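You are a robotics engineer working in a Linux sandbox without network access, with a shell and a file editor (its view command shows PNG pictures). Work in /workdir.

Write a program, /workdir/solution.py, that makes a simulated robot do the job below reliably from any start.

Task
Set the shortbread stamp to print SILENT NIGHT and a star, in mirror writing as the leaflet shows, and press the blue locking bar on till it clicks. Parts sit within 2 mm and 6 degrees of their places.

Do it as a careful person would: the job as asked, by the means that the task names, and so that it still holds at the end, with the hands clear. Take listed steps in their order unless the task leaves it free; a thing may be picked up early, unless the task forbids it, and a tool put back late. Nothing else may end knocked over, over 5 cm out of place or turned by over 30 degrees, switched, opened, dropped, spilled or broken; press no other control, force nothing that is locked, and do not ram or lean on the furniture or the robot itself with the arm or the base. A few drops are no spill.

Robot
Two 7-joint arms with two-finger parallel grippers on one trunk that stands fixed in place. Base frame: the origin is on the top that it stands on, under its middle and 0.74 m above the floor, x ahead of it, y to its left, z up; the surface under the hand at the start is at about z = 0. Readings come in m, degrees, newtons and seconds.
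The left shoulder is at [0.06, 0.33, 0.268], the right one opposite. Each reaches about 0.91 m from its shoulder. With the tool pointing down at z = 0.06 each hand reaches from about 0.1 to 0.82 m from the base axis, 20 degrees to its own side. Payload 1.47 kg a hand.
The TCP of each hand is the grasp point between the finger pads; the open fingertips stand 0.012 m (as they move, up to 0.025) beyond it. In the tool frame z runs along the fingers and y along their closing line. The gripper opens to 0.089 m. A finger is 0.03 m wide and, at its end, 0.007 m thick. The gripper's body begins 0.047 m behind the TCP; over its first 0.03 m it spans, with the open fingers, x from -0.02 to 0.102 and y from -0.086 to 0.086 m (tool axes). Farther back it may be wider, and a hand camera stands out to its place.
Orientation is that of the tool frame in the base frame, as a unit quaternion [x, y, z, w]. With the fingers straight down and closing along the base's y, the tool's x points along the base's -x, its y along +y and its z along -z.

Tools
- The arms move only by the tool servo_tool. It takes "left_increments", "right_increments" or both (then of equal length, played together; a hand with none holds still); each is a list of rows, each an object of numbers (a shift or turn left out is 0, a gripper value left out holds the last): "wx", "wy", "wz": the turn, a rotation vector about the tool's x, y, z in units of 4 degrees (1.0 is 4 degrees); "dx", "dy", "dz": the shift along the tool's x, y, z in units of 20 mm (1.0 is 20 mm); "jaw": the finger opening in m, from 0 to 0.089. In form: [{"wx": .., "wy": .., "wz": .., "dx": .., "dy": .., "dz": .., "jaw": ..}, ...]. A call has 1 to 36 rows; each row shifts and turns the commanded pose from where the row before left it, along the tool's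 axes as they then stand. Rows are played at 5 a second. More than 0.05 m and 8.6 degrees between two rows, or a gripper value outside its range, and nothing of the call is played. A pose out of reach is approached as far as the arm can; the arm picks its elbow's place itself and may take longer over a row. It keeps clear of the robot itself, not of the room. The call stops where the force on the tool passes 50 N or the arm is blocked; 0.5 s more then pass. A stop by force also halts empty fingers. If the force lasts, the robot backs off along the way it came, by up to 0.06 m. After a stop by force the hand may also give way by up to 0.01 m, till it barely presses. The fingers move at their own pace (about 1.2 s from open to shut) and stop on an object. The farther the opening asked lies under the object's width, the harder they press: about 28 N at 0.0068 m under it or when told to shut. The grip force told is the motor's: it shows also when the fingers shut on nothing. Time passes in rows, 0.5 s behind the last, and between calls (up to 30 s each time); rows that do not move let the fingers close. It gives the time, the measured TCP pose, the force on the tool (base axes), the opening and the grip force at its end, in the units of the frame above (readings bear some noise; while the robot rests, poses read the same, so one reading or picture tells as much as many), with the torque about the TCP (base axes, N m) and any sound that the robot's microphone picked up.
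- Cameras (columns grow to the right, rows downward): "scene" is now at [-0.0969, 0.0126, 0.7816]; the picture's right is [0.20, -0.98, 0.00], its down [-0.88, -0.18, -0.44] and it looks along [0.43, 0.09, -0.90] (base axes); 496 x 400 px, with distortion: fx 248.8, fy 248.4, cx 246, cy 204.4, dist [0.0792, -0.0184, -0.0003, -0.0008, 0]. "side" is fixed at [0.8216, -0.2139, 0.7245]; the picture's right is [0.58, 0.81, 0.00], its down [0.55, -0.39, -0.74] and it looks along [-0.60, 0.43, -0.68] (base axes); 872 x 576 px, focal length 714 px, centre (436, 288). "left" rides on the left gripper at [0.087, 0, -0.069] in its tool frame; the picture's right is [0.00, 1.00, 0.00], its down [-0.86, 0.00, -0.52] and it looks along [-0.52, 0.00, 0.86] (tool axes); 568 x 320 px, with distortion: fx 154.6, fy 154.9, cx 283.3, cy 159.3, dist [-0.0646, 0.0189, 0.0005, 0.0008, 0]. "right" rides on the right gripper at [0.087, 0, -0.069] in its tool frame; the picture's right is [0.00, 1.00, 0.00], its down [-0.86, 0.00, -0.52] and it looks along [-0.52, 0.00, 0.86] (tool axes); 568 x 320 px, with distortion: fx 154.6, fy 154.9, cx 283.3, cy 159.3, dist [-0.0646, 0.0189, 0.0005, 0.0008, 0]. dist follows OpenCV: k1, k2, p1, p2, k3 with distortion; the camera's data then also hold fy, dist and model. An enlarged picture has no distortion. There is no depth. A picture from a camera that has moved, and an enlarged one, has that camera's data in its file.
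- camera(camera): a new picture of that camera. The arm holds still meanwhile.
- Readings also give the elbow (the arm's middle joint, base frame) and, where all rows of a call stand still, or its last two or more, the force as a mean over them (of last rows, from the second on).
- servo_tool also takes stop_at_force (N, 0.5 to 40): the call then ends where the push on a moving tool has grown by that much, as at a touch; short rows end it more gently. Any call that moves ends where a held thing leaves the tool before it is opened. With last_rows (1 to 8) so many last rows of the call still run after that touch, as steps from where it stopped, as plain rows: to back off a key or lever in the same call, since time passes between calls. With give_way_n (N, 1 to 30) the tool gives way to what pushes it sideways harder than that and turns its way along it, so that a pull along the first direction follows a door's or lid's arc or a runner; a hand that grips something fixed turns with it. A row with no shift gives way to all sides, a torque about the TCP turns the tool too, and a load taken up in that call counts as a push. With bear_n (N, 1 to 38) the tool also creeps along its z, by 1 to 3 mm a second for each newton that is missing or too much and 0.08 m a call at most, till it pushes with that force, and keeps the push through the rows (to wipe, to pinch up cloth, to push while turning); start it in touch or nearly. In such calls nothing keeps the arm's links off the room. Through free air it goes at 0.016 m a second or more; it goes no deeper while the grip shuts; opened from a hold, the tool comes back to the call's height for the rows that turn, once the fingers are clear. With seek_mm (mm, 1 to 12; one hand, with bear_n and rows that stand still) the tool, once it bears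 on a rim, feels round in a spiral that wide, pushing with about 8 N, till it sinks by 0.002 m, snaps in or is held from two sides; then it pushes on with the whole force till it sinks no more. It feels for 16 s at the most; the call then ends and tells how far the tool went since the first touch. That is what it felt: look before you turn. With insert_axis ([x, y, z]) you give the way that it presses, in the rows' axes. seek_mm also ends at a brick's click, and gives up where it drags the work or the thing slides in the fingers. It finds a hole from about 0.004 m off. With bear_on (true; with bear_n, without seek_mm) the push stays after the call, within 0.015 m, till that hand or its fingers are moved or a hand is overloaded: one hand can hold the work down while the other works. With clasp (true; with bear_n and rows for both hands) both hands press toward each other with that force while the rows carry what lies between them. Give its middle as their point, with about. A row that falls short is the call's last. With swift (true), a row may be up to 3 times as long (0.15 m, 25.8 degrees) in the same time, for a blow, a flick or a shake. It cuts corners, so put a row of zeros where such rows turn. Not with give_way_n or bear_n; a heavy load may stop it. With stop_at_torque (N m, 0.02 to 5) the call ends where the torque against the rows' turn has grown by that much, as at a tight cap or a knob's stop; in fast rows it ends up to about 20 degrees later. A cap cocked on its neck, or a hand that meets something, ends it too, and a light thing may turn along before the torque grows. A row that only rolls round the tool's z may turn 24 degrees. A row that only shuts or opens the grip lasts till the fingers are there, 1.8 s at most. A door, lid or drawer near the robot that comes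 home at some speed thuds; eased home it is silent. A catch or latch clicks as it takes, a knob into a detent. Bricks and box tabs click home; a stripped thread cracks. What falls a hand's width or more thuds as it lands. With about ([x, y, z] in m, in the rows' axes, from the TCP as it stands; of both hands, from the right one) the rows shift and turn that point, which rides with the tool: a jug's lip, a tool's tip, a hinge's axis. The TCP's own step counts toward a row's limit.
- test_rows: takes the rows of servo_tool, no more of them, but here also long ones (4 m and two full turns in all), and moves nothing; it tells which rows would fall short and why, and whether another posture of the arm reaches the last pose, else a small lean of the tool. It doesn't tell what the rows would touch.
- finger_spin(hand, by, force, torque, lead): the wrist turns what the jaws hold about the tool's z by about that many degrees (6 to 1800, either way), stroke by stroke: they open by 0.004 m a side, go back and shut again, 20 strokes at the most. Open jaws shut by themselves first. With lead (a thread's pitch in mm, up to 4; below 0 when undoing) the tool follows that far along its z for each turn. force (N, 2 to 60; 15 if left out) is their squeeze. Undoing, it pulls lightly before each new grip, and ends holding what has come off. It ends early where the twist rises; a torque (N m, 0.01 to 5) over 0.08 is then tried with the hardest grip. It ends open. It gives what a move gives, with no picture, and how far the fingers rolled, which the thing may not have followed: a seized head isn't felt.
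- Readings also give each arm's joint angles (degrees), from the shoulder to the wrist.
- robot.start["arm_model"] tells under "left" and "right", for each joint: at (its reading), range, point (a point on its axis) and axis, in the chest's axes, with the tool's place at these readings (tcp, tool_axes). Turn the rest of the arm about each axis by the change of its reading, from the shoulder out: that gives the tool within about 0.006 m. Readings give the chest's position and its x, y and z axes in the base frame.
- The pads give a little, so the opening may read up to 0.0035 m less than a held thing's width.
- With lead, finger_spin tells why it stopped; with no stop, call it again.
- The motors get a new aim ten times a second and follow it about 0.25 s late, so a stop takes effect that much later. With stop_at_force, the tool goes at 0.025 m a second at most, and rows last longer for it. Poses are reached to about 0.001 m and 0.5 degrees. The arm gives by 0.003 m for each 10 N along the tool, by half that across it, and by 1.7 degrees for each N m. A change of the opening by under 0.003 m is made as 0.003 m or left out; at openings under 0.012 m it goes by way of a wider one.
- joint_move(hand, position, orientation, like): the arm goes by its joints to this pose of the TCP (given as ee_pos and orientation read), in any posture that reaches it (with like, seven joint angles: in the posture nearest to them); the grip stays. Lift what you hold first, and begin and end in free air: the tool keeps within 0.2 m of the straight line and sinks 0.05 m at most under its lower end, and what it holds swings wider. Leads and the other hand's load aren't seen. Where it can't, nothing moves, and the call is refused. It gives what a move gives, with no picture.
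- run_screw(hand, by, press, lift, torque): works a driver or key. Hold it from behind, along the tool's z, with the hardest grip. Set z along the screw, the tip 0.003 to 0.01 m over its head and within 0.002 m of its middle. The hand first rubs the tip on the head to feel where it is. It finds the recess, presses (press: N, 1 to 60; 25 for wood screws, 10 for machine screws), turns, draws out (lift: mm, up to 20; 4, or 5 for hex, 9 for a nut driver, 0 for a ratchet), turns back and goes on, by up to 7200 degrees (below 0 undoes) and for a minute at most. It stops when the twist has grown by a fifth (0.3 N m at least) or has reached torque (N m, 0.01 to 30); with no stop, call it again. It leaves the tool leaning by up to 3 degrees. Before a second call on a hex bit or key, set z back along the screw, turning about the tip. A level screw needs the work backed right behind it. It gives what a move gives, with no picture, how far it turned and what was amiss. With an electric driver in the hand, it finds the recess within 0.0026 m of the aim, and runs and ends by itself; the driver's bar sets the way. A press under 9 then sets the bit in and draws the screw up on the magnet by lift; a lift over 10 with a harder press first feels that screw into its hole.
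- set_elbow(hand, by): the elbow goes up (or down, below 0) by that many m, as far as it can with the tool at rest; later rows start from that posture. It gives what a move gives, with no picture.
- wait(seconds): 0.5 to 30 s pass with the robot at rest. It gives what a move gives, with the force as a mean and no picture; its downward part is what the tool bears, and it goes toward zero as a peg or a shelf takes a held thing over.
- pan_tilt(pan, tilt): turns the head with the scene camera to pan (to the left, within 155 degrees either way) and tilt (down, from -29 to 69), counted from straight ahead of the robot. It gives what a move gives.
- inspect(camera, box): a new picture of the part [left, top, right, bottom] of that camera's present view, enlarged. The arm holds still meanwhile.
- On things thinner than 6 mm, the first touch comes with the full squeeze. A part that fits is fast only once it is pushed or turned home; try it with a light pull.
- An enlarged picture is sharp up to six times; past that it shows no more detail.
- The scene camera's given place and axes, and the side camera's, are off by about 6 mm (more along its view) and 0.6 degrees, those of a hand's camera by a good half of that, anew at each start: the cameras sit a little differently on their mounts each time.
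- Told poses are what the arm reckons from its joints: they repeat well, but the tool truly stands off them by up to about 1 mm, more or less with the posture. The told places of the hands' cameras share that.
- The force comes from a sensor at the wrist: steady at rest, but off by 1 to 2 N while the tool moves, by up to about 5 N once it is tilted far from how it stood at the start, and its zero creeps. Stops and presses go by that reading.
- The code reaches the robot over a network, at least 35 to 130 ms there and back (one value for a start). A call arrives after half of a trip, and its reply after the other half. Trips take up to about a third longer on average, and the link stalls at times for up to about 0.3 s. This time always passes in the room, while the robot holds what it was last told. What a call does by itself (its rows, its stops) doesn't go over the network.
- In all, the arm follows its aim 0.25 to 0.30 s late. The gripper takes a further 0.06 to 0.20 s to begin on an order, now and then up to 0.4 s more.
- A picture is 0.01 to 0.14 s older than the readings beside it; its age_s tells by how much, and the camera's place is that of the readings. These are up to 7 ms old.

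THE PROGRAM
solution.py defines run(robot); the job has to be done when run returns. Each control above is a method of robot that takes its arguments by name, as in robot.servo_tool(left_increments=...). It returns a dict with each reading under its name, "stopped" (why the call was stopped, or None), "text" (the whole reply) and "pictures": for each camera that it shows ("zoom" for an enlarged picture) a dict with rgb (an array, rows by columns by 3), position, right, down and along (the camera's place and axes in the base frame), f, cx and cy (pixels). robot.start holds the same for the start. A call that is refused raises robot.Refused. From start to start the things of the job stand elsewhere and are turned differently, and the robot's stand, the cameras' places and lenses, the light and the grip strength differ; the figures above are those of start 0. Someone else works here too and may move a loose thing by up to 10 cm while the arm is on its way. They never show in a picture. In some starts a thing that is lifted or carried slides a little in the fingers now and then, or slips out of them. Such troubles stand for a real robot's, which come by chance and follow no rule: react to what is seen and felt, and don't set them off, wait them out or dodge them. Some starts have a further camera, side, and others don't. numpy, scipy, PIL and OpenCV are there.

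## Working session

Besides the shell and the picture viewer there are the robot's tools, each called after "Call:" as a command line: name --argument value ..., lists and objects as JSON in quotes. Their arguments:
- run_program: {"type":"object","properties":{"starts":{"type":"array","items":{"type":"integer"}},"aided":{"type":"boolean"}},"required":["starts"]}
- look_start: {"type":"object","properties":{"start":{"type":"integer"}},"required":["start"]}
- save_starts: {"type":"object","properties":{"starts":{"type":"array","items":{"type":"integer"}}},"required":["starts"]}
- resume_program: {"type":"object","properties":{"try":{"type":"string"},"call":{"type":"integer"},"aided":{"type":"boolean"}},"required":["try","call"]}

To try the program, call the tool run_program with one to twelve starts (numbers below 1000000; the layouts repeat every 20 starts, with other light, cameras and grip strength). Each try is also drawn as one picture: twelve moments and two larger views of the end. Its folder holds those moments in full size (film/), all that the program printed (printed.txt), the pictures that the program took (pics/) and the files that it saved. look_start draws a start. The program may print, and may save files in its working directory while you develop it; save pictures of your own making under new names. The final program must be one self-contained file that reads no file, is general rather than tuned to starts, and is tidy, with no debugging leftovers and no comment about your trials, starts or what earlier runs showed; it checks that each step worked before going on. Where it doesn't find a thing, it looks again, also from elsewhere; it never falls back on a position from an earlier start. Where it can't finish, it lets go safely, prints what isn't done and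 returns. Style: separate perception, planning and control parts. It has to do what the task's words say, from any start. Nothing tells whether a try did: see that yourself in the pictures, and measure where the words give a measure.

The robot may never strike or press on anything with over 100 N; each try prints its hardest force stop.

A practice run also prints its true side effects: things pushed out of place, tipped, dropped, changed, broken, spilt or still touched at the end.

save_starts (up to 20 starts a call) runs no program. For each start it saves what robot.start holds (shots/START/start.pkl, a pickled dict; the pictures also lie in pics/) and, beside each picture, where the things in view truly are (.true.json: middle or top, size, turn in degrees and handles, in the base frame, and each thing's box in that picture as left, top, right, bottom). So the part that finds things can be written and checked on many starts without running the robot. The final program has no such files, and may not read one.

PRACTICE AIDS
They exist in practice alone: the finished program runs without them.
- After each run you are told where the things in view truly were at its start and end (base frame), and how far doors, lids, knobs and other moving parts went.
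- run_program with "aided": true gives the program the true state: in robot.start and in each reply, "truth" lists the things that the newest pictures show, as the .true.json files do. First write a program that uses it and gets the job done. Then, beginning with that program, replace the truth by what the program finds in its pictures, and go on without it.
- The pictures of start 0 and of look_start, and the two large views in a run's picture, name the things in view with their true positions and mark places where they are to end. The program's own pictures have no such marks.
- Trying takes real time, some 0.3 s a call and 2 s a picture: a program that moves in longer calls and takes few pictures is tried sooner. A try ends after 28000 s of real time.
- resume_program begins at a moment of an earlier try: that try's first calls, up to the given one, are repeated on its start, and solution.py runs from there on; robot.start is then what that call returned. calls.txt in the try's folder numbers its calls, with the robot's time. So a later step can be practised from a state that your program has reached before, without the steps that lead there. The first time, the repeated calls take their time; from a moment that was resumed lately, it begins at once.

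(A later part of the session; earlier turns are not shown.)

```bash
mkdir -p /workdir/src && cd /workdir/src && cat > a_geometry.py <<'EOF'
import itertools
from dataclasses import dataclass, field

import cv2
import numpy as np
from scipy.optimize import least_squares
from scipy.spatial.transform import Rotation

# =============================================================================
# Geometry
# =============================================================================

MM = 0.001
X, Y, Z = np.eye(3)


def frame(pos=(0, 0, 0), rotvec_deg=(0, 0, 0)):
    """A pose as a 4 x 4 matrix."""
    pose = np.eye(4)
    pose[:3, :3] = Rotation.from_rotvec(np.asarray(rotvec_deg, float), degrees=True).as_matrix()
    pose[:3, 3] = pos
    return pose


def turned(axis, degrees):
    return frame(rotvec_deg=axis * degrees)


def from_axes(x, y, z, pos):
    pose = np.eye(4)
    pose[:3] = np.column_stack([x, y, z, pos])
    return pose


def inverse(pose):
    return np.linalg.inv(pose)


def apply(pose, points):
    return np.asarray(points) @ pose[:3, :3].T + pose[:3, 3]


def unit(v):
    return v / np.maximum(np.linalg.norm(v, axis=-1, keepdims=True), 1e-12)


def rotvec(pose):
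    """The turn of a pose as a rotation vector in degrees."""
    return Rotation.from_matrix(pose[:3, :3]).as_rotvec(degrees=True)


def wrap(degrees):
    return (degrees + 180.0) % 360.0 - 180.0


def tilt_of(pose):
    """Degrees between a pose's z axis and straight up."""
    return float(np.degrees(np.arccos(np.clip(pose[2, 2], -1, 1))))


def heading_of(pose):
    return float(np.degrees(np.arctan2(pose[1, 0], pose[0, 0])))


def distance(a, b):
    return float(np.linalg.norm(a[:3, 3] - b[:3, 3]))


def shifted(pose, by):
    return frame(by) @ pose


def swing(a, b):
    """The shortest turn that takes direction a to direction b."""
    axis = np.cross(a, b)
    return turned(unit(axis), np.degrees(np.arctan2(np.linalg.norm(axis), a @ b)))


@dataclass
class Boxes:
    """Boxes, each with a pose at its middle and three half sizes."""
    poses: np.ndarray
    halves: np.ndarray

    @staticmethod
    def spanning(*corner_pairs):
        low, high = np.array(corner_pairs, float).reshape(-1, 2, 3).transpose(1, 0, 2)
        poses = np.tile(np.eye(4), (len(low), 1, 1))
        poses[:, :3, 3] = (low + high) / 2
        return Boxes(poses, np.abs(high - low) / 2)

    def __add__(self, other):
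        return Boxes(np.concatenate([self.poses, other.poses]),
                     np.concatenate([self.halves, other.halves]))

    def at(self, pose):
        return Boxes(pose @ self.poses, self.halves)

    def grown(self, margin):
        return Boxes(self.poses, self.halves + margin)

    def corners(self):
        signs = np.array(list(itertools.product((-1, 1), repeat=3)))
        return np.concatenate([apply(p, signs * h) for p, h in zip(self.poses, self.halves)])

    def local(self, points):
        """Points (n, 3) in the axes of every box: (boxes, n, 3)."""
        return (points[None] - self.poses[:, None, :3, 3]) @ self.poses[:, :3, :3]

    def distance_to(self, points):
        """Signed distance from each point to the nearest box."""
        over = np.abs(self.local(points)) - self.halves[:, None]
        outside = np.linalg.norm(np.maximum(over, 0), axis=2)
        return (outside + np.minimum(over.max(axis=2), 0)).min(axis=0, initial=np.inf)

    def hide(self, eye, points):
        """Which points are hidden from the eye by a box."""
        start = self.local(eye[None])
        along = self.local(points) - start
        along[np.abs(along) < 1e-12] = 1e-12
        a, b = (-self.halves[:, None] - start) / along, (self.halves[:, None] - start) / along
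        enter, leave = np.minimum(a, b).max(axis=2), np.maximum(a, b).min(axis=2)
        return ((enter < leave) & (enter < 1) & (leave > 0)).any(axis=0)

    def gap_to(self, other, enough=0.05):
        """A lower bound on the gap between two sets of boxes (negative: overlap)."""
        offset = other.poses[None, :, :3, 3] - self.poses[:, None, :3, 3]
        reach = (np.linalg.norm(self.halves, axis=1)[:, None]
                 + np.linalg.norm(other.halves, axis=1)[None])
        i, j = np.nonzero(np.linalg.norm(offset, axis=2) - reach < enough)
        if not len(i):
            return enough
        a, b = self.poses[i, :3, :3], other.poses[j, :3, :3]
        rows_a, rows_b = a.transpose(0, 2, 1), b.transpose(0, 2, 1)
        crossed = unit(np.cross(rows_a[:, :, None], rows_b[:, None]).reshape(-1, 9, 3))
        axes = np.concatenate([rows_a, rows_b, crossed], axis=1)
        gaps = (np.abs(axes @ offset[i, j][:, :, None])
                - np.abs(axes @ a) @ self.halves[i][:, :, None]
                - np.abs(axes @ b) @ other.halves[j][:, :, None])[:, :, 0]
        gaps[np.linalg.norm(axes, axis=2) < 0.5] = -np.inf
        return min(enough, float(gaps.max(axis=1).min()))


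NO_BOXES = Boxes.spanning()


def block(width, depth, low, high):
    """The corner pair of a box that is centred on the z axis; sizes in mm."""
    return np.array([[-width / 2, -depth / 2, low], [width / 2, depth / 2, high]]) * MM
EOF
cat > b_robot.py <<'EOF'


# =============================================================================
# The robot's shape
# =============================================================================

TOOL_DOWN = turned(Y, 180)
CAMERA_IN_TOOL = frame((0.087, 0, -0.069)) @ turned(Y, -31.14) @ turned(Z, 90)
WIDE_OPEN = 0.088
FINGER_HALF_WIDTH = 0.015
HEAD_POST = np.array([[0.012 - 0.1 * z, 0, z, 0.05 if z < 0.1 else 0.035]
                      for z in np.arange(0.02, 0.8, 0.04)])


def finger_reach(gap):
    """How far the fingertips stand beyond the TCP at this opening."""
    return float(np.interp(gap, [0, 0.019, 0.03, 0.04, 0.06, 0.075, 0.089],
                           [0.0244, 0.0252, 0.0249, 0.0242, 0.0213, 0.0175, 0.0123]))


def finger_boxes(gap):
    tip, inner, w = finger_reach(gap), gap / 2, FINGER_HALF_WIDTH
    pairs = []
    for s in (-1, 1):
        pairs += [((-w, s * inner, tip - 0.04), (w, s * (inner + 0.007), tip)),
                  ((-0.008, s * inner, tip - 0.04), (0.008, s * (inner + 0.018), tip - 0.02)),
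                  ((-0.016, s * inner, tip - 0.06), (0.016, s * (inner + 0.024), tip - 0.034))]
    return Boxes.spanning(*pairs)


def body_boxes(gap):
    """The gripper's body, its knuckles and the camera on its stalk."""
    knuckle = 0.058 + 0.32 * gap
    body = Boxes.spanning(((-0.02, -0.052, -0.085), (0.02, 0.052, -0.047)),
                          ((-0.008, -knuckle, -0.075), (0.008, knuckle, -0.035)),
                          ((-0.035, -0.05, -0.15), (0.035, 0.05, -0.085)),
                          ((-0.058, -0.018, -0.125), (-0.02, 0.018, -0.078)))
    camera = Boxes.spanning(((-0.016, -0.016, -0.032), (0.016, 0.016, 0)),
                            ((-0.006, 0, -0.028), (0.006, 0.08, -0.012)))
    return body + camera.at(CAMERA_IN_TOOL)


class Chain:
    """Kinematics of one arm. Joint angles come in rows of seven, in degrees."""

    def __init__(self, model, chest):
        self.zero = np.array(model["at"], float)
        self.limits = np.array(model["range"], float)
        self.points = apply(chest, model["point"])
        self.axes = unit(np.array(model["axis"], float) @ chest[:3, :3].T)
        self.tool = chest @ from_axes(*np.array(model["tool_axes"], float), model["tcp"])
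        self.shoulder = self.points[0]
        self.column = np.array([[*self.shoulder[:2], z, r] for z, r in
                                ((0.0, 0.065), (0.05, 0.05), (0.1, 0.05), (0.15, 0.05),
                                 (0.2, 0.06), (0.268, 0.075))])
        self.link_balls = self._cover_links()

    def _cover_links(self):
        """(link, centre, radius) of balls that cover the arm from the shoulder out."""
        shoulder, _, upper, elbow, wrist, _, flange = self.points
        bend = wrist + self.axes[4] * ((elbow - wrist) @ self.axes[4]) * 0.65
        knee = flange - self.tool[:3, 2] * 0.085
        runs = ((1, shoulder, upper, 5, 0.06), (2, upper, elbow, 2, 0.07),
                (3, elbow, bend, 3, 0.065), (4, bend, wrist, 5, 0.048),
                (4, wrist - 0.035 * self.axes[5], wrist + 0.035 * self.axes[5], 2, 0.052),
                (5, knee, flange, 3, 0.045))
        return [(link, centre, radius) for link, a, b, count, radius in runs
                for centre in np.linspace(a, b, count)]

    def link_motions(self, joints):
        angles = np.radians(joints - self.zero)
        motions = np.tile(np.eye(4), (len(joints), 7, 1, 1))
        turns = Rotation.from_rotvec((angles[:, :, None] * self.axes).reshape(-1, 3))
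        motions[:, :, :3, :3] = turns.as_matrix().reshape(-1, 7, 3, 3)
        motions[:, :, :3, 3] = self.points - (motions[:, :, :3, :3] @ self.points[:, :, None])[..., 0]
        for k in range(1, 7):
            motions[:, k] = motions[:, k - 1] @ motions[:, k]
        return motions

    def balls(self, joints):
        """Balls (postures, n, 4) that cover the arm: centre and radius."""
        motions = self.link_motions(joints)
        return np.stack([np.column_stack([motions[:, link, :3, :3] @ centre + motions[:, link, :3, 3],
                                          np.full(len(joints), radius)])
                         for link, centre, radius in self.link_balls], axis=1)

    def postures(self, targets):
        """Elbow-up joint angles for tool poses, and whether each pose is reached."""
        targets = np.asarray(targets)
        outward = targets[:, :3, 3] - 0.24 * targets[:, :3, 2] - self.shoulder
        azimuth = np.degrees(np.arctan2(outward[:, 1], outward[:, 0]))
        camera_side = np.degrees(np.arctan2(-targets[:, 0, 1], targets[:, 1, 1])) + 180
        sense = np.sign(self.axes[0, 2])
        joints = np.tile([0.0, -5, 0, 135, 0, 50, 0], (len(targets), 1))
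        joints[:, 0] = sense * azimuth
        joints[:, 6] = sense * wrap(azimuth - camera_side)
        free = [0, 1, 3, 4, 5, 6]
        for _ in range(25):
            motions = self.link_motions(joints)
            tools = motions[:, 6] @ self.tool
            turn = Rotation.from_matrix(targets[:, :3, :3] @ tools[:, :3, :3].transpose(0, 2, 1))
            error = np.hstack([targets[:, :3, 3] - tools[:, :3, 3], 0.3 * turn.as_rotvec()])
            if np.abs(error).max() < 0.0005:
                break
            axes = (motions[:, :, :3, :3] @ self.axes[:, :, None])[..., 0]
            points = (motions[:, :, :3, :3] @ self.points[:, :, None])[..., 0] + motions[:, :, :3, 3]
            jac = np.concatenate([np.cross(axes, tools[:, None, :3, 3] - points), 0.3 * axes], 2)[:, free]
            step = np.linalg.solve(jac @ jac.transpose(0, 2, 1) + 2e-4 * np.eye(6), jac @ error[:, :, None])
            step = np.degrees(step[..., 0])
            joints[:, free] += step / np.maximum(1, np.abs(step).max(axis=1, keepdims=True) / 25)
            joints[:, :6] = np.clip(joints[:, :6], self.limits[:6, 0] + 4, self.limits[:6, 1] - 4)
        joints[:, 6] = wrap(joints[:, 6])
        return joints, np.abs(error).max(axis=1) < 0.002
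EOF
cd /workdir; cat > t_kin.py <<'EOF'
exec(open('src/a_geometry.py').read()); exec(open('src/b_robot.py').read())
import pickle,time
for s in (0,8,12):
    d=pickle.load(open(f'shots/{s}/start.pkl','rb'))
    chest=from_axes(*np.array(d['chest axes']),d['chest position'])
    for h in ('left','right'):
        c=Chain(d['arm_model'][h],chest)
        print(s,h,d[h+'_joint angles'],d[h+'_ee_pos'],np.round(c.axes[0]))
    P=[frame(p)@turned(Z,y)@TOOL_DOWN@turned(Y,t) for p,y,t in [((.3,-.05,.09),0,0),((.39,-.17,.05),0,0),((.3,-.25,.3),0,0),((.19,-.37,.045),0,0),((.19,-.37,.045),0,30),((.213,-.196,.045),90,0),((.3,-.1,.04),120,-60),((.17,.42,.04),0,0),((.175,.368,.04),0,0)]]
    t=time.time(); j,ok=c.postures(P); print(time.time()-t)
    if s==8: print(np.round(j),ok)
p=d['pictures']['right']; T=frame(d['right_ee_pos'])@TOOL_DOWN@CAMERA_IN_TOOL; print(np.round(T,3),p['right'],p['down'],p['along'],p['position'])
print(d['arm_model']['right']['tool_axes'])
EOF
python3 t_kin.py
```

```text
0 left [-59.1, -21.6, 27.5, 121.2, 10.0, 78.4, 144.7] [0.4037, 0.4976, 0.3161] [ 0.  0. -1.]
0 right [44.8, 3.8, 3.8, 91.4, -0.2, 84.8, -131.4] [0.3892, 0.0408, 0.3564] [0. 0. 1.]
0.0067462921142578125
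8 left [80.6, -52.6, -41.3, 122.5, -32.3, 100.3, -133.9] [0.3679, 0.2809, 0.3558] [ 0.  0. -1.]
8 right [35.6, -9.8, 4.2, 110.8, 0.6, 79.0, -140.5] [0.3881, -0.0537, 0.3298] [0. 0. 1.]
0.006006002426147461
[[  49.   -5.    0.  148.    0.   37. -131.]
 [  26.    1.    0.  150.    0.   29. -154.]
 [  18.  -46.    0.  142.    0.   83. -162.]
 [ -17. -112.    0.  177.    0.   99.  163.]
 [ -10.  -17.    0.  170.   -6.   58.  175.]
 [  41.  -35.    0.  177.   -0.   33.  131.]
 [  12.   18.    0.  145.   64.   67.   18.]
 [  82.   83.    0.   15.    0.   81.  -98.]
 [  81.   64.    0.   49.    0.   67.  -99.]] [ True  True  True False  True False  True False  True]
12 left [36.1, -25.2, -15.6, 122.1, -6.6, 82.3, -157.3] [0.4002, 0.2312, 0.3383] [ 0.  0. -1.]
12 right [61.0, -33.2, -24.6, 127.9, -13.3, 83.2, -138.3] [0.3496, -0.1773, 0.3262] [0. 0. 1.]
0.006203413009643555
[[-0.     0.856  0.517  0.263]
 [ 1.     0.     0.    -0.177]
 [-0.     0.517 -0.856  0.395]
 [ 0.     0.     0.     1.   ]] [ 0.0027  1.     -0.0014] [ 0.8573 -0.0015  0.5148] [ 0.5148 -0.0026 -0.8573] [ 0.2636 -0.1765  0.3963]
[[-1.0, 0.0019, 0.0012], [0.0019, 1.0, -0.0011], [-0.0012, -0.0011, -1.0]]
```

```bash
cd /workdir/src && cat > e_planning.py <<'EOF'


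# =============================================================================
# Planning: room to move, routes and viewpoints
# =============================================================================

ROW_SHIFT, ROW_TURN = 0.04, 8.0


def hand_pose(pos, yaw, pitch=0.0, roll=0.0):
    """The tool pointing down, turned by yaw; a pitch above 0 raises its camera."""
    return frame(pos) @ turned(Z, yaw) @ turned(X, roll) @ TOOL_DOWN @ turned(Y, pitch)


def hand_angles(pose):
    """Yaw, roll and pitch of a tool pose."""
    return Rotation.from_matrix((pose @ TOOL_DOWN)[:3, :3]).as_euler("ZXY", degrees=True)


def sweep(start, end, laps=0, shift=ROW_SHIFT):
    """Evenly spaced tool poses after start up to end, with extra laps of yaw."""
    first, last = hand_angles(start), hand_angles(end)
    change = wrap(last - first) + (360 * laps, 0, 0)
    span = np.hypot(change[0], change[2]) + abs(change[1])
    count = max(1, int(np.ceil(distance(start, end) / shift)), int(np.ceil(span / ROW_TURN)))
    poses = []
    for part in np.arange(1, count + 1) / count:
        yaw, roll, pitch = first + part * change
        poses.append(hand_pose(start[:3, 3] + part * (end[:3, 3] - start[:3, 3]), yaw, pitch, roll))
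    return poses


def viewpoint(target, reach, yaw, pitch=0.0, slant=22.0):
    """The tool pose whose camera has the target this far off, slant degrees off the fingers' line."""
    pose = hand_pose((0, 0, 0), yaw, pitch)
    sight = np.array([-np.sin(np.radians(slant)), 0, np.cos(np.radians(slant))])
    return shifted(pose, target - apply(pose, CAMERA_IN_TOOL[:3, 3] + reach * sight))


def balls_gap(a, b):
    apart = np.linalg.norm(a[..., :, None, :3] - b[:, :3], axis=-1)
    return (apart - a[..., :, None, 3] - b[:, 3]).min(axis=(-2, -1))


class Room:
    """Tells how much room one arm has among the things and the rest of the robot."""
    FINGER_MARGIN, BODY_MARGIN, ARM_MARGIN = 1.2 * MM, 7 * MM, 8 * MM

    def __init__(self, chain, things, other_arm):
        self.chain, self.things = chain, things
        self.others = np.vstack([HEAD_POST, other_arm])
        self.robot = np.vstack([self.others, chain.column])

    def for_hand(self, pose, gap, load=NO_BOXES):
        """Room beyond the margins for the hand and what it carries; below 0: too tight."""
        near, body = (finger_boxes(gap) + load).at(pose), body_boxes(gap).at(pose)
        to_robot = ((near + body).distance_to(self.robot[:, :3]) - self.robot[:, 3]).min()
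        return min(near.gap_to(self.things) - self.FINGER_MARGIN,
                   body.gap_to(self.things) - self.BODY_MARGIN, to_robot - self.BODY_MARGIN)

    def for_arm(self, poses):
        """Room for the arm's links at each tool pose, and the joint angles there."""
        joints, reached = self.chain.postures(poses)
        balls = self.chain.balls(joints)
        flat = balls.reshape(-1, 4)
        to_things = (self.things.distance_to(flat[:, :3]) - flat[:, 3]).reshape(len(joints), -1)
        room = np.minimum.reduce([to_things.min(axis=1), balls_gap(balls, self.others),
                                  balls_gap(balls[:, -5:], self.chain.column)])
        return np.where(reached, room - self.ARM_MARGIN, -1.0), joints

    def admits(self, poses, gap, load=NO_BOXES, spare=0.0):
        return (all(self.for_hand(pose, gap, load) >= spare for pose in poses)
                and self.for_arm(poses)[0].min() >= 0)

    def routes(self, start, roll_joint, end, gap, load=NO_BOXES):
        """Free routes from start to end as lists of poses, the plainest first."""
        side = np.sign(self.chain.shoulder[1])
        spare = min(12 * MM, 0.5 * self.for_hand(start, gap, load), 0.5 * self.for_hand(end, gap, load))
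        for height, hub in itertools.product((0, 0.15, 0.24, 0.36), (None, 0.12, 0.3, -0.05)):
            rise, fall = (shifted(p, Z * max(0, height - p[2, 3])) for p in (start, end))
            for laps in (0, 1, -1):
                if hub is None:
                    legs = [sweep(rise, fall, laps)]
                else:
                    place = np.array([0.32, side * hub, max(rise[2, 3], fall[2, 3])])
                    arrive, leave = (shifted(p, place - p[:3, 3]) for p in (rise, fall))
                    legs = [sweep(rise, arrive), sweep(arrive, leave, laps), sweep(leave, fall)]
                if distance(start, rise) > 0:
                    legs = [sweep(start, rise), [rise]] + legs
                if distance(fall, end) > 0:
                    legs = legs + [[fall], sweep(fall, end)]
                path = [pose for leg in legs for pose in leg]
                room, joints = self.for_arm([start] + path)
                roll = roll_joint + np.cumsum(wrap(np.diff(joints[:, 6])))
                if (np.abs(roll).max() < max(185, abs(roll_joint) + 1) and room[1:].min() >= min(0, room[0])
                        and all(self.for_hand(pose, gap, load) >= spare for pose in path)):
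                    yield path
EOF
cat > g_control.py <<'EOF'


# =============================================================================
# Control
# =============================================================================

class Trouble(Exception):
    """A step did not work out."""


class Link:
    """Calls the robot and keeps its latest readings."""

    def __init__(self, robot):
        self.robot, self.readings = robot, dict(robot.start)

    def call(self, control, **arguments):
        reply = getattr(self.robot, control)(**arguments)
        self.readings.update(reply)
        return reply


def increments(start, poses):
    rows = []
    for before, after in zip([start] + poses, poses):
        step = inverse(before) @ after
        values = np.concatenate([step[:3, 3] / 0.02, rotvec(step) / 4.0])
        rows.append(dict(zip(("dx", "dy", "dz", "wx", "wy", "wz"), map(float, values))))
    return rows


class Arm:
    """One arm with its gripper and its hand camera."""

    def __init__(self, link, name):
        self.link, self.name = link, name
        start = link.robot.start
        chest = from_axes(*np.array(start["chest axes"], float), start["chest position"])
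        self.chain = Chain(start["arm_model"][name], chest)
        self.lens = start["pictures"][name]
        self.mount_error = np.eye(4)
        self.aim = self.pose

    def reading(self, key):
        return np.array(self.link.readings[f"{self.name}_{key}"], float)

    @property
    def pose(self):
        turn = Rotation.from_quat(self.reading("orientation")).as_rotvec(degrees=True)
        return frame(self.reading("ee_pos"), turn)

    @property
    def gap(self):
        return float(self.reading("finger_gap"))

    @property
    def joints(self):
        return self.reading("joint angles")

    def balls(self):
        """Balls that cover this arm and its hand as they stand."""
        hand = apply(self.pose, [(0, 0, -0.11), (0, 0.04, -0.05), (0, -0.04, -0.05), (0, 0, -0.01),
                                 (0.09, 0, -0.08)])
        return np.vstack([self.chain.column, self.chain.balls(self.joints[None])[0],
                          np.column_stack([hand, np.full(len(hand), 0.06)])])

    def reaches(self, poses):
        """Asks the robot whether the arm can follow these poses."""
        stride = int(np.ceil(len(poses) / 35))
        rows = increments(self.aim, poses[stride - 1:-1:stride] + poses[-1:])
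        return "fall short" not in self.link.robot.test_rows(**{f"{self.name}_increments": rows})["text"]

    def play(self, poses, jaw=None, **options):
        """Moves through the poses, one row each; returns why it stopped early, or None."""
        for first in range(0, len(poses), 36):
            part = poses[first:first + 36]
            rows = increments(self.aim, part)
            if jaw is not None:
                rows = [dict(row, jaw=float(jaw)) for row in rows]
            stopped = self.link.call("servo_tool", **{f"{self.name}_increments": rows}, **options)["stopped"]
            self.aim = self.pose if stopped else part[-1]
            if stopped:
                return stopped
        return None

    def move(self, end, shift=ROW_SHIFT, rest=0, jaw=None, **options):
        return self.play(sweep(self.aim, end, shift=shift) + [end] * rest, jaw, **options)

    def set_jaw(self, gap):
        self.play([self.aim], gap)

    def snap(self, target, zoom):
        """An enlarged picture from the hand camera around a point of the room."""
        lens = self.lens
        height, width = lens["rgb"].shape[:2]
        seen = apply(inverse(self.pose @ CAMERA_IN_TOOL @ self.mount_error), target)
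        reach = np.array([width, height]) / (2 * zoom * lens["f"])
        k1, k2 = lens.get("dist", (0, 0))[:2]
        box = []
        for corner in (seen[:2] / seen[2] - reach, seen[:2] / seen[2] + reach):
            r2 = min(corner @ corner, 3.0)
            pixel = np.array([lens["cx"], lens["cy"]]) + lens["f"] * corner * (1 + k1 * r2 + k2 * r2 ** 2)
            box += [int(round(v)) for v in np.clip(pixel, 0, (width, height))]
        picture = self.link.robot.inspect(camera=self.name, box=box)["pictures"]["zoom"]
        return View(picture, self.mount_error)
EOF
cd /workdir; df -h . | tail -1; mkdir -p data
cat > collect.py <<'EOF'
import pickle, time, os
class View:
    def __init__(s,p,e): s.p=p
def run(robot):
    link=Link(robot); arms={n:Arm(link,n) for n in ('left','right')}
    tag=os.path.basename(os.getcwd())
    truth={}
    def note(r):
        for t in r.get('truth',[]) if isinstance(r.get('truth',[]),list) else r['truth']['things']:
            if 'size' in t: truth[(t['name'],round(t['centre'][0],2),round(t['centre'][1],2))]=t
    note(robot.start)
    out=[]; log=[]
    def things():
        b=Boxes.spanning(((-1,-1,-0.1),(1,1,0.036)))
        lf=[t for t in truth.values() if 'leaflet' in t['name']]
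        x0=lf[0]['centre'][0]-0.0965-0.008 if lf else 0.455
        return b+Boxes.spanning(((0,-1,0),(0.1,1,0.3))).at(frame((x0,0,0))@turned(Y,25))
    def room(a): return Room(a.chain,things(),arms['left' if a.name=='right' else 'right'].balls())
    def go(a,cands,jaw=None):
        rm=room(a); t0=time.time()
        for p in cands:
            if not rm.admits([p],a.gap,spare=0.008): continue
            for k,path in enumerate(rm.routes(a.aim,a.joints[6],p,a.gap)):
                if k>1: break
                ok=a.reaches(path)
                if not ok: log.append(('noreach',a.name,np.round(p[:3,3],3),np.round(hand_angles(p)))); continue
                t1=time.time()
                s=a.play(path+[p],jaw)
                log.append((a.name,np.round(p[:3,3],3),np.round(hand_angles(p)),len(path),s,np.round((a.pose[:3,3]-p[:3,3])*1e3,1),np.round(a.joints),np.round(a.chain.postures([p])[0][0]),round(t1-t0,1)))
                return True
        log.append(('FAILED',a.name,np.round(cands[0][:3,3],3))); return False
    def snap(a,P,z,kind):
        v=a.snap(np.array(P,float),z); out.append(dict(kind=kind,arm=a.name,pic=v.p,pose=a.pose,gap=a.gap,target=np.array(P)))
    def park(a):
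        s=np.sign(a.chain.shoulder[1]); go(a,[hand_pose((0.28,s*0.5,0.25),-s*90)],0.03)
    def by_yaw(a,f,yaws):
        y0=hand_angles(a.aim)[0]
        return [f(y) for y in sorted(yaws,key=lambda y:abs(wrap(y-y0)))]
    get=lambda n:[t for t in truth.values() if t['name']==n][0]
    plate=get('stamp plate'); pc=np.array(plate['centre']); pc[2]=0.024
    for a in arms.values(): park(a)
    for a in arms.values():
        s=np.sign(a.chain.shoulder[1]); c=np.array([0.29,pc[1]+s*0.2,0.02])
        if go(a,[viewpoint(c,0.40,y,12,12) for y in (0,180)]):
            note(robot.camera(camera=a.name))
            snap(a,c,1.3,'wide')
            for dx in (-0.09,0.1): snap(a,c+[dx,0,0],3.2,'mid')
        for y,p in ((0,15),(-s*90,0),(180,20),(s*90,-5)):
            if go(a,[viewpoint(pc,0.24,y+d,p,15) for d in (0,20,-20,40,-40)]): snap(a,pc,2.2,'plate')
        for t in list(truth.values()):
            P=np.array(t['centre'])
            if 'tile' in t['name'] and (P[1]-pc[1])*s>0:
                if t['tilt']:
                    for y in (0,120,240):
                        if go(a,[viewpoint(P,d,y+e,p) for d in (0.19,0.26,0.33) for p in (0,20,-20) for e in (0,30,-30)]): snap(a,P,5,'odd '+t['name'])
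                elif FULL:
                    if go(a,by_yaw(a,lambda y:viewpoint(P+[0,0,.011],0.18,y,22),range(0,360,45))+[viewpoint(P,0.25,y,0) for y in range(0,360,45)]): snap(a,P+[0,0,.011],6,'top '+t['name'])
                    if go(a,by_yaw(a,lambda y:viewpoint(P,0.17,y,-15,28),t['yaw']+np.arange(0,360,90))): snap(a,P,6,'side '+t['name'])
            if 'bar' in t['name'] and s<0:
                for y,p in ((0,20),(90,0),(-45,-10)):
                    if go(a,[viewpoint(P,d,y+e,p) for d in (0.2,0.26) for e in (0,20,-20)]): snap(a,P,2.5,'bar')
        park(a)
    name=f"/workdir/data/c_{int(pc[0]*1000)}_{int(pc[1]*1000)}_{int(time.time())%10000}"
    pickle.dump(dict(views=out,truth=list(truth.values()),start=robot.start),open(name+'.pkl','wb'))
    open(name+'.log','w').write('\n'.join(' '.join(str(x) for x in l) for l in log))
    print(name,len(out),os.getcwd())
EOF
(cat src/a_geometry.py src/b_robot.py src/e_planning.py src/g_control.py; echo "FULL=True"; cat collect.py) > solution.py
```

```text
/dev/vda        252G  1.5G   80G   2% /
```

Call:
run_program --starts '[8,9]' --aided true

```text
start 8: the program ran to its end; ended at 180 s after 144 calls; force stops 0; side effects: none; picture: runs/006_start8/film.png
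truly, at the start (base frame, m): stamp plate middle [0.265, 0.1, 0.024], turned -90.0 degrees; letter s tile middle [0.213, -0.196, 0.021], turned -179.0 degrees; letter i tile middle [0.183, 0.246, 0.021], turned 9.0 degrees; letter l tile middle [0.262, 0.354, 0.021], turned 133.0 degrees; letter e tile middle [0.417, 0.242, 0.021], turned 125.0 degrees; letter n tile middle [0.167, -0.015, 0.021], turned -155.0 degrees; letter t tile middle [0.412, 0.293, 0.021], turned -106.0 degrees; letter n tile middle [0.169, -0.097, 0.021], turned 111.0 degrees; letter i tile middle [0.318, 0.429, 0.021], turned 153.0 degrees; letter g tile middle [0.295, -0.099, 0.021], turned 40.0 degrees; letter h tile middle [0.175, 0.368, 0.021], turned 25.0 degrees; letter t tile middle [0.24, 0.449, 0.021], turned -18.0 degrees; star tile middle [0.32, -0.148, 0.021], turned -14.0 degrees; locking bar middle [0.4, 0.1, 0.025], turned -90.0 degrees; letter j tile middle [0.334, -0.04, 0.021], turned -175.0 degrees; letter o tile middle [0.272, -0.04, 0.021], turned -172.0 degrees
truly, at the end (base frame, m): stamp plate middle [0.265, 0.1, 0.024], turned -90.0 degrees; letter s tile middle [0.213, -0.196, 0.021], turned -179.0 degrees; letter i tile middle [0.183, 0.246, 0.021], turned 9.0 degrees; letter l tile middle [0.262, 0.354, 0.021], turned 133.0 degrees; letter e tile middle [0.333, 0.259, 0.021], turned 126.0 degrees; letter n tile middle [0.167, -0.015, 0.021], turned -155.0 degrees; letter t tile middle [0.412, 0.293, 0.021], turned -106.0 degrees; letter n tile middle [0.169, -0.097, 0.021], turned 111.0 degrees; letter i tile middle [0.318, 0.429, 0.021], turned 153.0 degrees; letter g tile middle [0.295, -0.099, 0.021], turned 40.0 degrees; letter h tile middle [0.175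, 0.368, 0.021], turned 25.0 degrees; letter t tile middle [0.24, 0.449, 0.021], turned -18.0 degrees; star tile middle [0.32, -0.148, 0.021], turned -14.0 degrees; locking bar middle [0.4, 0.1, 0.025], turned -90.0 degrees; letter y tile middle [0.272, -0.156, 0.021], turned -10.0 degrees
/workdir/data/c_265_100_534 47 /workdir/runs/006_start8

start 9: the program ran to its end; ended at 189 s after 147 calls; force stops 0; side effects: none; picture: runs/006_start9/film.png
truly, at the start (base frame, m): stamp plate middle [0.222, -0.072, 0.024], turned -159.0 degrees; letter s tile middle [0.279, -0.39, 0.021], turned 134.0 degrees; letter i tile middle [0.255, 0.088, 0.021], turned 49.0 degrees; letter l tile middle [0.149, 0.188, 0.015], turned 83.0 degrees; letter e tile middle [0.395, 0.113, 0.021], turned 88.0 degrees; letter n tile middle [0.197, -0.336, 0.021], turned 168.0 degrees; letter t tile middle [0.365, 0.06, 0.021], turned -21.0 degrees; letter n tile middle [0.443, -0.271, 0.021], turned -51.0 degrees; letter i tile middle [0.139, 0.135, 0.011], turned -104.0 degrees; letter g tile middle [0.294, -0.253, 0.021], turned -18.0 degrees; letter h tile middle [0.278, 0.241, 0.021], turned -126.0 degrees; letter t tile middle [0.332, 0.237, 0.021], turned 94.0 degrees; star tile middle [0.194, -0.428, 0.011], turned 170.0 degrees; locking bar middle [0.4, -0.05, 0.025], turned -90.0 degrees; shortbread stamp leaflet middle [0.57, -0.05, 0.133], turned -90.0 degrees; sweet bun middle [0.857, 0.009, 0.286]
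truly, at the end (base frame, m): stamp plate middle [0.222, -0.072, 0.024], turned -159.0 degrees; letter s tile middle [0.279, -0.39, 0.021], turned 134.0 degrees; letter i tile middle [0.255, 0.088, 0.021], turned 49.0 degrees; letter l tile middle [0.149, 0.188, 0.015], turned 83.0 degrees; letter e tile middle [0.395, 0.113, 0.021], turned 88.0 degrees; letter n tile middle [0.197, -0.336, 0.021], turned 168.0 degrees; letter t tile middle [0.365, 0.06, 0.021], turned -21.0 degrees; letter n tile middle [0.443, -0.271, 0.021], turned -51.0 degrees; letter i tile middle [0.139, 0.135, 0.011], turned -104.0 degrees; letter g tile middle [0.294, -0.253, 0.021], turned -18.0 degrees; letter h tile middle [0.278, 0.241, 0.021], turned -126.0 degrees; letter t tile middle [0.332, 0.237, 0.021], turned 94.0 degrees; star tile middle [0.194, -0.428, 0.011], turned 170.0 degrees; locking bar middle [0.4, -0.05, 0.025], turned -90.0 degrees; letter y tile middle [0.272, -0.306, 0.021], turned -10.0 degrees; letter o tile middle [0.272, -0.19, 0.021], turned -172.0 degrees
/workdir/data/c_222_-72_551 48 /workdir/runs/006_start9
```

```bash
cd /workdir; cut -c1-190 data/c_222*.log | tr -s ' ' | head -48; cat > show.py <<'EOF'
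import sys,pickle,numpy as np,cv2
def sheet(ims,out,cols,sc=1.0,labels=None):
    ims=[cv2.resize(np.ascontiguousarray(m),None,fx=sc,fy=sc,interpolation=cv2.INTER_AREA if sc<1 else cv2.INTER_CUBIC) for m in ims]
    h=max(m.shape[0] for m in ims); w=max(m.shape[1] for m in ims)
    W=np.zeros((h*((len(ims)+cols-1)//cols),w*cols,3),np.uint8)
    for i,m in enumerate(ims):
        if labels: cv2.putText(m,str(labels[i]),(2,12),0,0.42,(255,255,0),1)
        W[(i//cols)*h:(i//cols)*h+m.shape[0],(i%cols)*w:(i%cols)*w+m.shape[1]]=m
    cv2.imwrite(out,W[...,::-1])
if __name__=='__main__':
    V=[v for f in sys.argv[4:] for v in pickle.load(open(f,'rb'))['views'] if any(v['kind'].startswith(k) for k in sys.argv[1].split(','))]
    sheet([v['pic']['rgb'] for v in V],'pics/m.png',int(sys.argv[2]),float(sys.argv[3]),[v['kind'] for v in V])
EOF
python3 show.py wide,mid,odd 3 1 data/c_222*.pkl
```

```text
left [0.28 0.5 0.25] [-90. 0. -0.] 34 None [-0.1 0.5 -0.4] [-44. -40. 5. 148. 4. 72. 49.] [-38. -40. 0. 148. -0. 72. 52.] 0.4
right [ 0.28 -0.5 0.25] [90. 0. -0.] 12 None [-0.4 0.3 -0.5] [-48. -40. 8. 148. 5. 73. 47.] [-38. -40. 0. 147. -0. 72. 52.] 1.0
left [0.361 0.128 0.334] [-0. 0. 12.] 34 None [ 0. 0.6 -1.1] [ 48. -14. -16. 113. 3. 91. -147.] [ 30. -14. 0. 113. 6. 92. -151.] 0.3
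left [ 0.288 -0.072 0.175] [-0. 0. 15.] 7 None [-0.8 0. -1.6] [ 57. 8. -2. 115. 14. 66. -132.] [ 55. 8. 0. 115. 13. 66. -132.] 0.2
left [ 0.222 -0.097 0.187] [-90. 0. -0.] 34 None [-0.6 -0. -1.4] [ 55. 0. 14. 124. 0. 56. 159.] [ 69. 0. 0. 124. 0. 56. 159.] 0.3
left [ 0.148 -0.045 0.168] [160. 0. 20.] 14 None [-0.4 0.5 -1.7] [ 72. -17. 13. 148. -22. 42. 79.] [ 84. -17. 0. 148. -27. 43. 83.] 0.2
left [ 0.222 -0.061 0.188] [90. 0. -5.] 10 None [-0.4 -0.2 -1.1] [ 79. -2. -10. 126. -3. 62. -20.] [ 68. -3. 0. 126. -2. 61. -21.] 0.2
left [0.255 0.143 0.115] [90. 0. 22.] 6 None [-0.6 0.8 -1.1] [ 58. -47. -36. 177. -12. 33. -51.] [ 34. -41. 0. 176. 31. 37. -79.] 0.2
left [0.246 0.077 0.101] [ 49. 0. -15.] 7 None [-0.2 -0.5 -0.7] [ 80. -14. -18. 154. -25. 48. -51.] [ 61. -14. 0. 154. -19. 47. -55.] 0.2
left [0.201 0.188 0.11 ] [-0. 0. 20.] 8 None [0.1 0.6 0.1] [ 81. -46. -51. 164. -22. 67. -124.] [ 34. -31. 0. 165. 12. 64. -153.] 0.2
left [0.16 0.169 0.121] [120. 0. -20.] 25 None [-0.3 0.9 -0.7] [ 77. -33. -19. 162. -10. 70. 8.] [ 59. -31. 0. 162. -0. 69. -1.] 0.4
left [0.123 0.143 0.11 ] [-120. 0. 20.] 26 None [-0.1 1.1 -0.6] [ 72. -34. 13. 166. -6. 63. 145.] [ 84. -33. 0. 166. -13. 64. 151.] 0.4
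left [0.356 0.074 0.115] [-135. 0. 22.] 7 None [-0. 0.4 -0.4] [ 50. -2. 0. 141. -30. 48. 117.] [ 51. -2. 0. 141. -30. 48. 117.] 0.2
left [0.395 0.127 0.101] [-92. 0. -15.] 8 None [0.1 1.1 0.2] [ 40. -6. -14. 149. 23. 32. 96.] [ 27. -5. 0. 148. 25. 33. 94.] 0.2
left [0.365 0.005 0.115] [-90. 0. 22.] 5 None [-0.6 -0.2 -0.8] [ 57. 17. -4. 114. -13. 68. 150.] [ 53. 17. 0. 114. -14. 68. 150.] 0.2
left [0.37 0.073 0.101] [-111. 0. -15.] 6 None [-0.4 0.5 -0.4] [ 45. -2. -10. 144. 24. 37. 85.] [ 34. -2. 0. 144. 25. 37. 84.] 0.3
left [0.155 0.135 0.118] [-0. 0. -0.] 32 None [-0.1 0.8 -1. ] [ 81. -50. -20. 174. -19. 56. -102.] [ 64. -48. 0. 174. -0. 54. -116.] 0.3
left [0.131 0.149 0.118] [120. 0. -0.] 15 None [-0.4 0.5 -0.5] [ 61. -57. 10. 177. 10. 60. 2.] [ 69. -56. 0. 177. -0. 59. 9.] 0.2
left [0.131 0.121 0.118] [-120. 0. 0.] 15 None [-0.3 0.5 -0.6] [ 38. -55. 39. 171. 35. 62. 104.] [ 71. -47. 0. 173. -0. 53. 131.] 0.3
left [0.239 0.202 0.115] [-135. 0. 22.] 4 None [-0. 0.9 -0.3] [ 23. -52. 41. 174. 11. 53. 88.] [ 55. -43. 0. 173. -26. 57. 116.] 0.2
left [0.286 0.252 0.101] [-126. 0. -15.] 5 None [-0.1 0.5 0.4] [ 8. -30. 1. 167. 18. 52. 50.] [ 9. -30. 0. 167. 17. 52. 51.] 0.2
left [0.293 0.198 0.115] [-135. 0. 22.] 5 None [-0.2 0.8 0.1] [ 10. -39. 40. 169. 2. 42. 86.] [ 44. -31. 0. 167. -30. 48. 110.] 0.2
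left [0.346 0.238 0.101] [-176. 0. -15.] 7 None [0.3 0.5 0.3] [ 14. -10. 1. 148. 6. 56. 14.] [ 15. -10. 0. 148. 6. 56. 15.] 0.2
left [0.28 0.5 0.25] [-90. 0. -0.] 11 None [-0.6 0.5 0.6] [-25. -41. -10. 148. -7. 73. 60.] [-38. -40. 0. 148. -0. 72. 52.] 0.3
right [ 0.361 -0.272 0.334] [-0. 0. 12.] 12 None [-0.7 0.8 0.1] [-68. -48. 50. 118. 30. 107. 153.] [ 9. -23. 0. 120. 2. 95. -171.] 0.9
right [ 0.288 -0.072 0.175] [-0. 0. 15.] 7 None [-0.5 1. -0. ] [-50. -67. 70. 131. 58. 104. 174.] [ 42. -12. 0. 137. 11. 66. -143.] 0.3
right [ 0.222 -0.047 0.187] [90. 0. -0.] 12 None [-0.7 0.8 -0.5] [-14. -62. 61. 144. 51. 82. 107.] [ 60. -26. 0. 149. -0. 57. 150.] 0.3
right [ 0.143 -0.072 0.168] [180. 0. 20.] 12 None [-0.5 0.5 -0.3] [ 27. -70. 59. 161. 40. 67. 47.] [ 87. -39. 0. 163. -24. 58. 100.] 0.2
right [ 0.222 -0.083 0.188] [-90. 0. -5.] 12 None [-0.3 0.8 -0.1] [ 28. -32. 28. 149. 13. 65. -44.] [ 59. -29. 0. 150. -3. 63. -30.] 0.2
right [ 0.279 -0.445 0.115] [-90. 0. 22.] 10 None [-0.6 1.1 -1. ] [ 4. -32. -47. 159. -6. 58. -122.] [ -41. -23. 0. 158. 19. 60. -143.] 0.2
right [ 0.289 -0.38 0.101] [-136. 0. -15.] 8 None [-0.3 1.3 -0.1] [ -6. -28. 3. 165. -12. 54. -40.] [ -3. -28. 0. 164. -14. 54. -38.] 0.3
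right [ 0.197 -0.391 0.115] [-90. 0. 22.] 15 None [-0.8 1. -0.6] [ -17. -60. -36. 175. -13. 73. -118.] [ -47. -51. 0. 175. 16. 73. -143.] 0.4
right [ 0.211 -0.339 0.101] [168. 0. -15.] 21 None [-0.6 1.4 -0.6] [-13. -47. 9. 174. 8. 68. 0.] [ -6. -47. 0. 174. 2. 67. 5.] 0.7
right [ 0.388 -0.271 0.115] [180. 0. 22.] 5 None [-0.4 1.1 -0. ] [ -3. -28. 21. 172. 14. 14. 4.] [ 10. -27. 0. 172. -15. 14. 23.] 0.2
right [ 0.434 -0.26 0.101] [-51. 0. -15.] 17 None [-1.2 0.3 -0.6] [ 14. -8. 1. 151. -25. 33. -93.] [ 15. -7. 0. 150. -25. 34. -93.] 0.2
right [ 0.333 -0.292 0.115] [-45. 0. 22.] 5 None [-0.1 1.2 0.5] [ 18. -16. -20. 152. 11. 60. -143.] [ -3. -15. 0. 151. 17. 61. -148.] 0.2
right [ 0.298 -0.24 0.101] [-108. 0. -15.] 10 None [-0.8 1.1 -0.1] [ 3. -25. 27. 160. 0. 52. -45.] [ 28. -22. 0. 160. -13. 53. -35.] 0.3
right [ 0.246 -0.428 0.106] [-0. 0. 20.] 38 None [-1. 0.3 -0.1] [-71. -40. 53. 161. 23. 67. 137.] [-21. -25. 0. 161. -8. 63. 164.] 0.5
right [ 0.205 -0.447 0.117] [120. 0. -20.] 33 None [-0.7 1.2 0.5] [-54. -33. 9. 164. 10. 69. 8.] [-45. -32. 0. 164. 6. 68. 12.] 0.5
right [ 0.168 -0.473 0.106] [-120. 0. 20.] 32 None [-0.3 1.3 0.1] [ -39. -51. -38. 173. -14. 64. -115.] [ -71. -42. 0. 173. 17. 64. -140.] 0.9
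right [ 0.451 -0.05 0.13 ] [-0. 0. 20.] 15 None [-0.5 0.8 -0.5] [ 40. 22. -10. 104. 14. 73. -156.] [ 31. 21. 0. 104. 11. 72. -154.] 0.3
right [ 0.4 -0.038 0.141] [90. 0. -0.] 34 None [-0.6 0.7 0.3] [ 50. 2. -9. 129. 1. 48. 130.] [ 41. 2. 0. 129. -0. 48. 131.] 0.4
right [ 0.394 -0.044 0.142] [-45. 0. -10.] 29 None [-0.6 0.9 0.2] [ 51. 1. -6. 131. -13. 49. -82.] [ 45. 1. 0. 131. -13. 48. -81.] 0.3
right [ 0.311 -0.345 0.115] [-45. 0. 22.] 8 None [-1.1 0.7 -0.2] [ 31. -25. -45. 154. -5. 62. -140.] [ -13. -18. 0. 154. 13. 63. -156.] 0.3
right [ 0.274 -0.292 0.101] [-100. 0. -15.] 9 None [-0.4 1.2 0.1] [ 16. -36. 6. 170. -12. 54. -52.] [ 21. -35. 0. 170. -16. 54. -48.] 0.3
right [ 0.334 -0.245 0.115] [-90. 0. 22.] 5 None [0.3 1. 0.7] [ 31. -31. -29. 166. 12. 40. -94.] [ 4. -27. 0. 164. 32. 45. -109.] 0.2
right [ 0.333 -0.176 0.101] [-85. 0. -15.] 5 None [-0.4 2. 0.8] [ 29. -12. 8. 152. -15. 49. -47.] [ 37. -12. 0. 152. -17. 49. -46.] 0.2
right [ 0.28 -0.5 0.25] [90. 0. -0.] 24 None [-0.5 1. 0.7] [-32. -40. -5. 148. -3. 73. 56.] [-38. -40. 0. 147. -0. 72. 52.] 0.4
```

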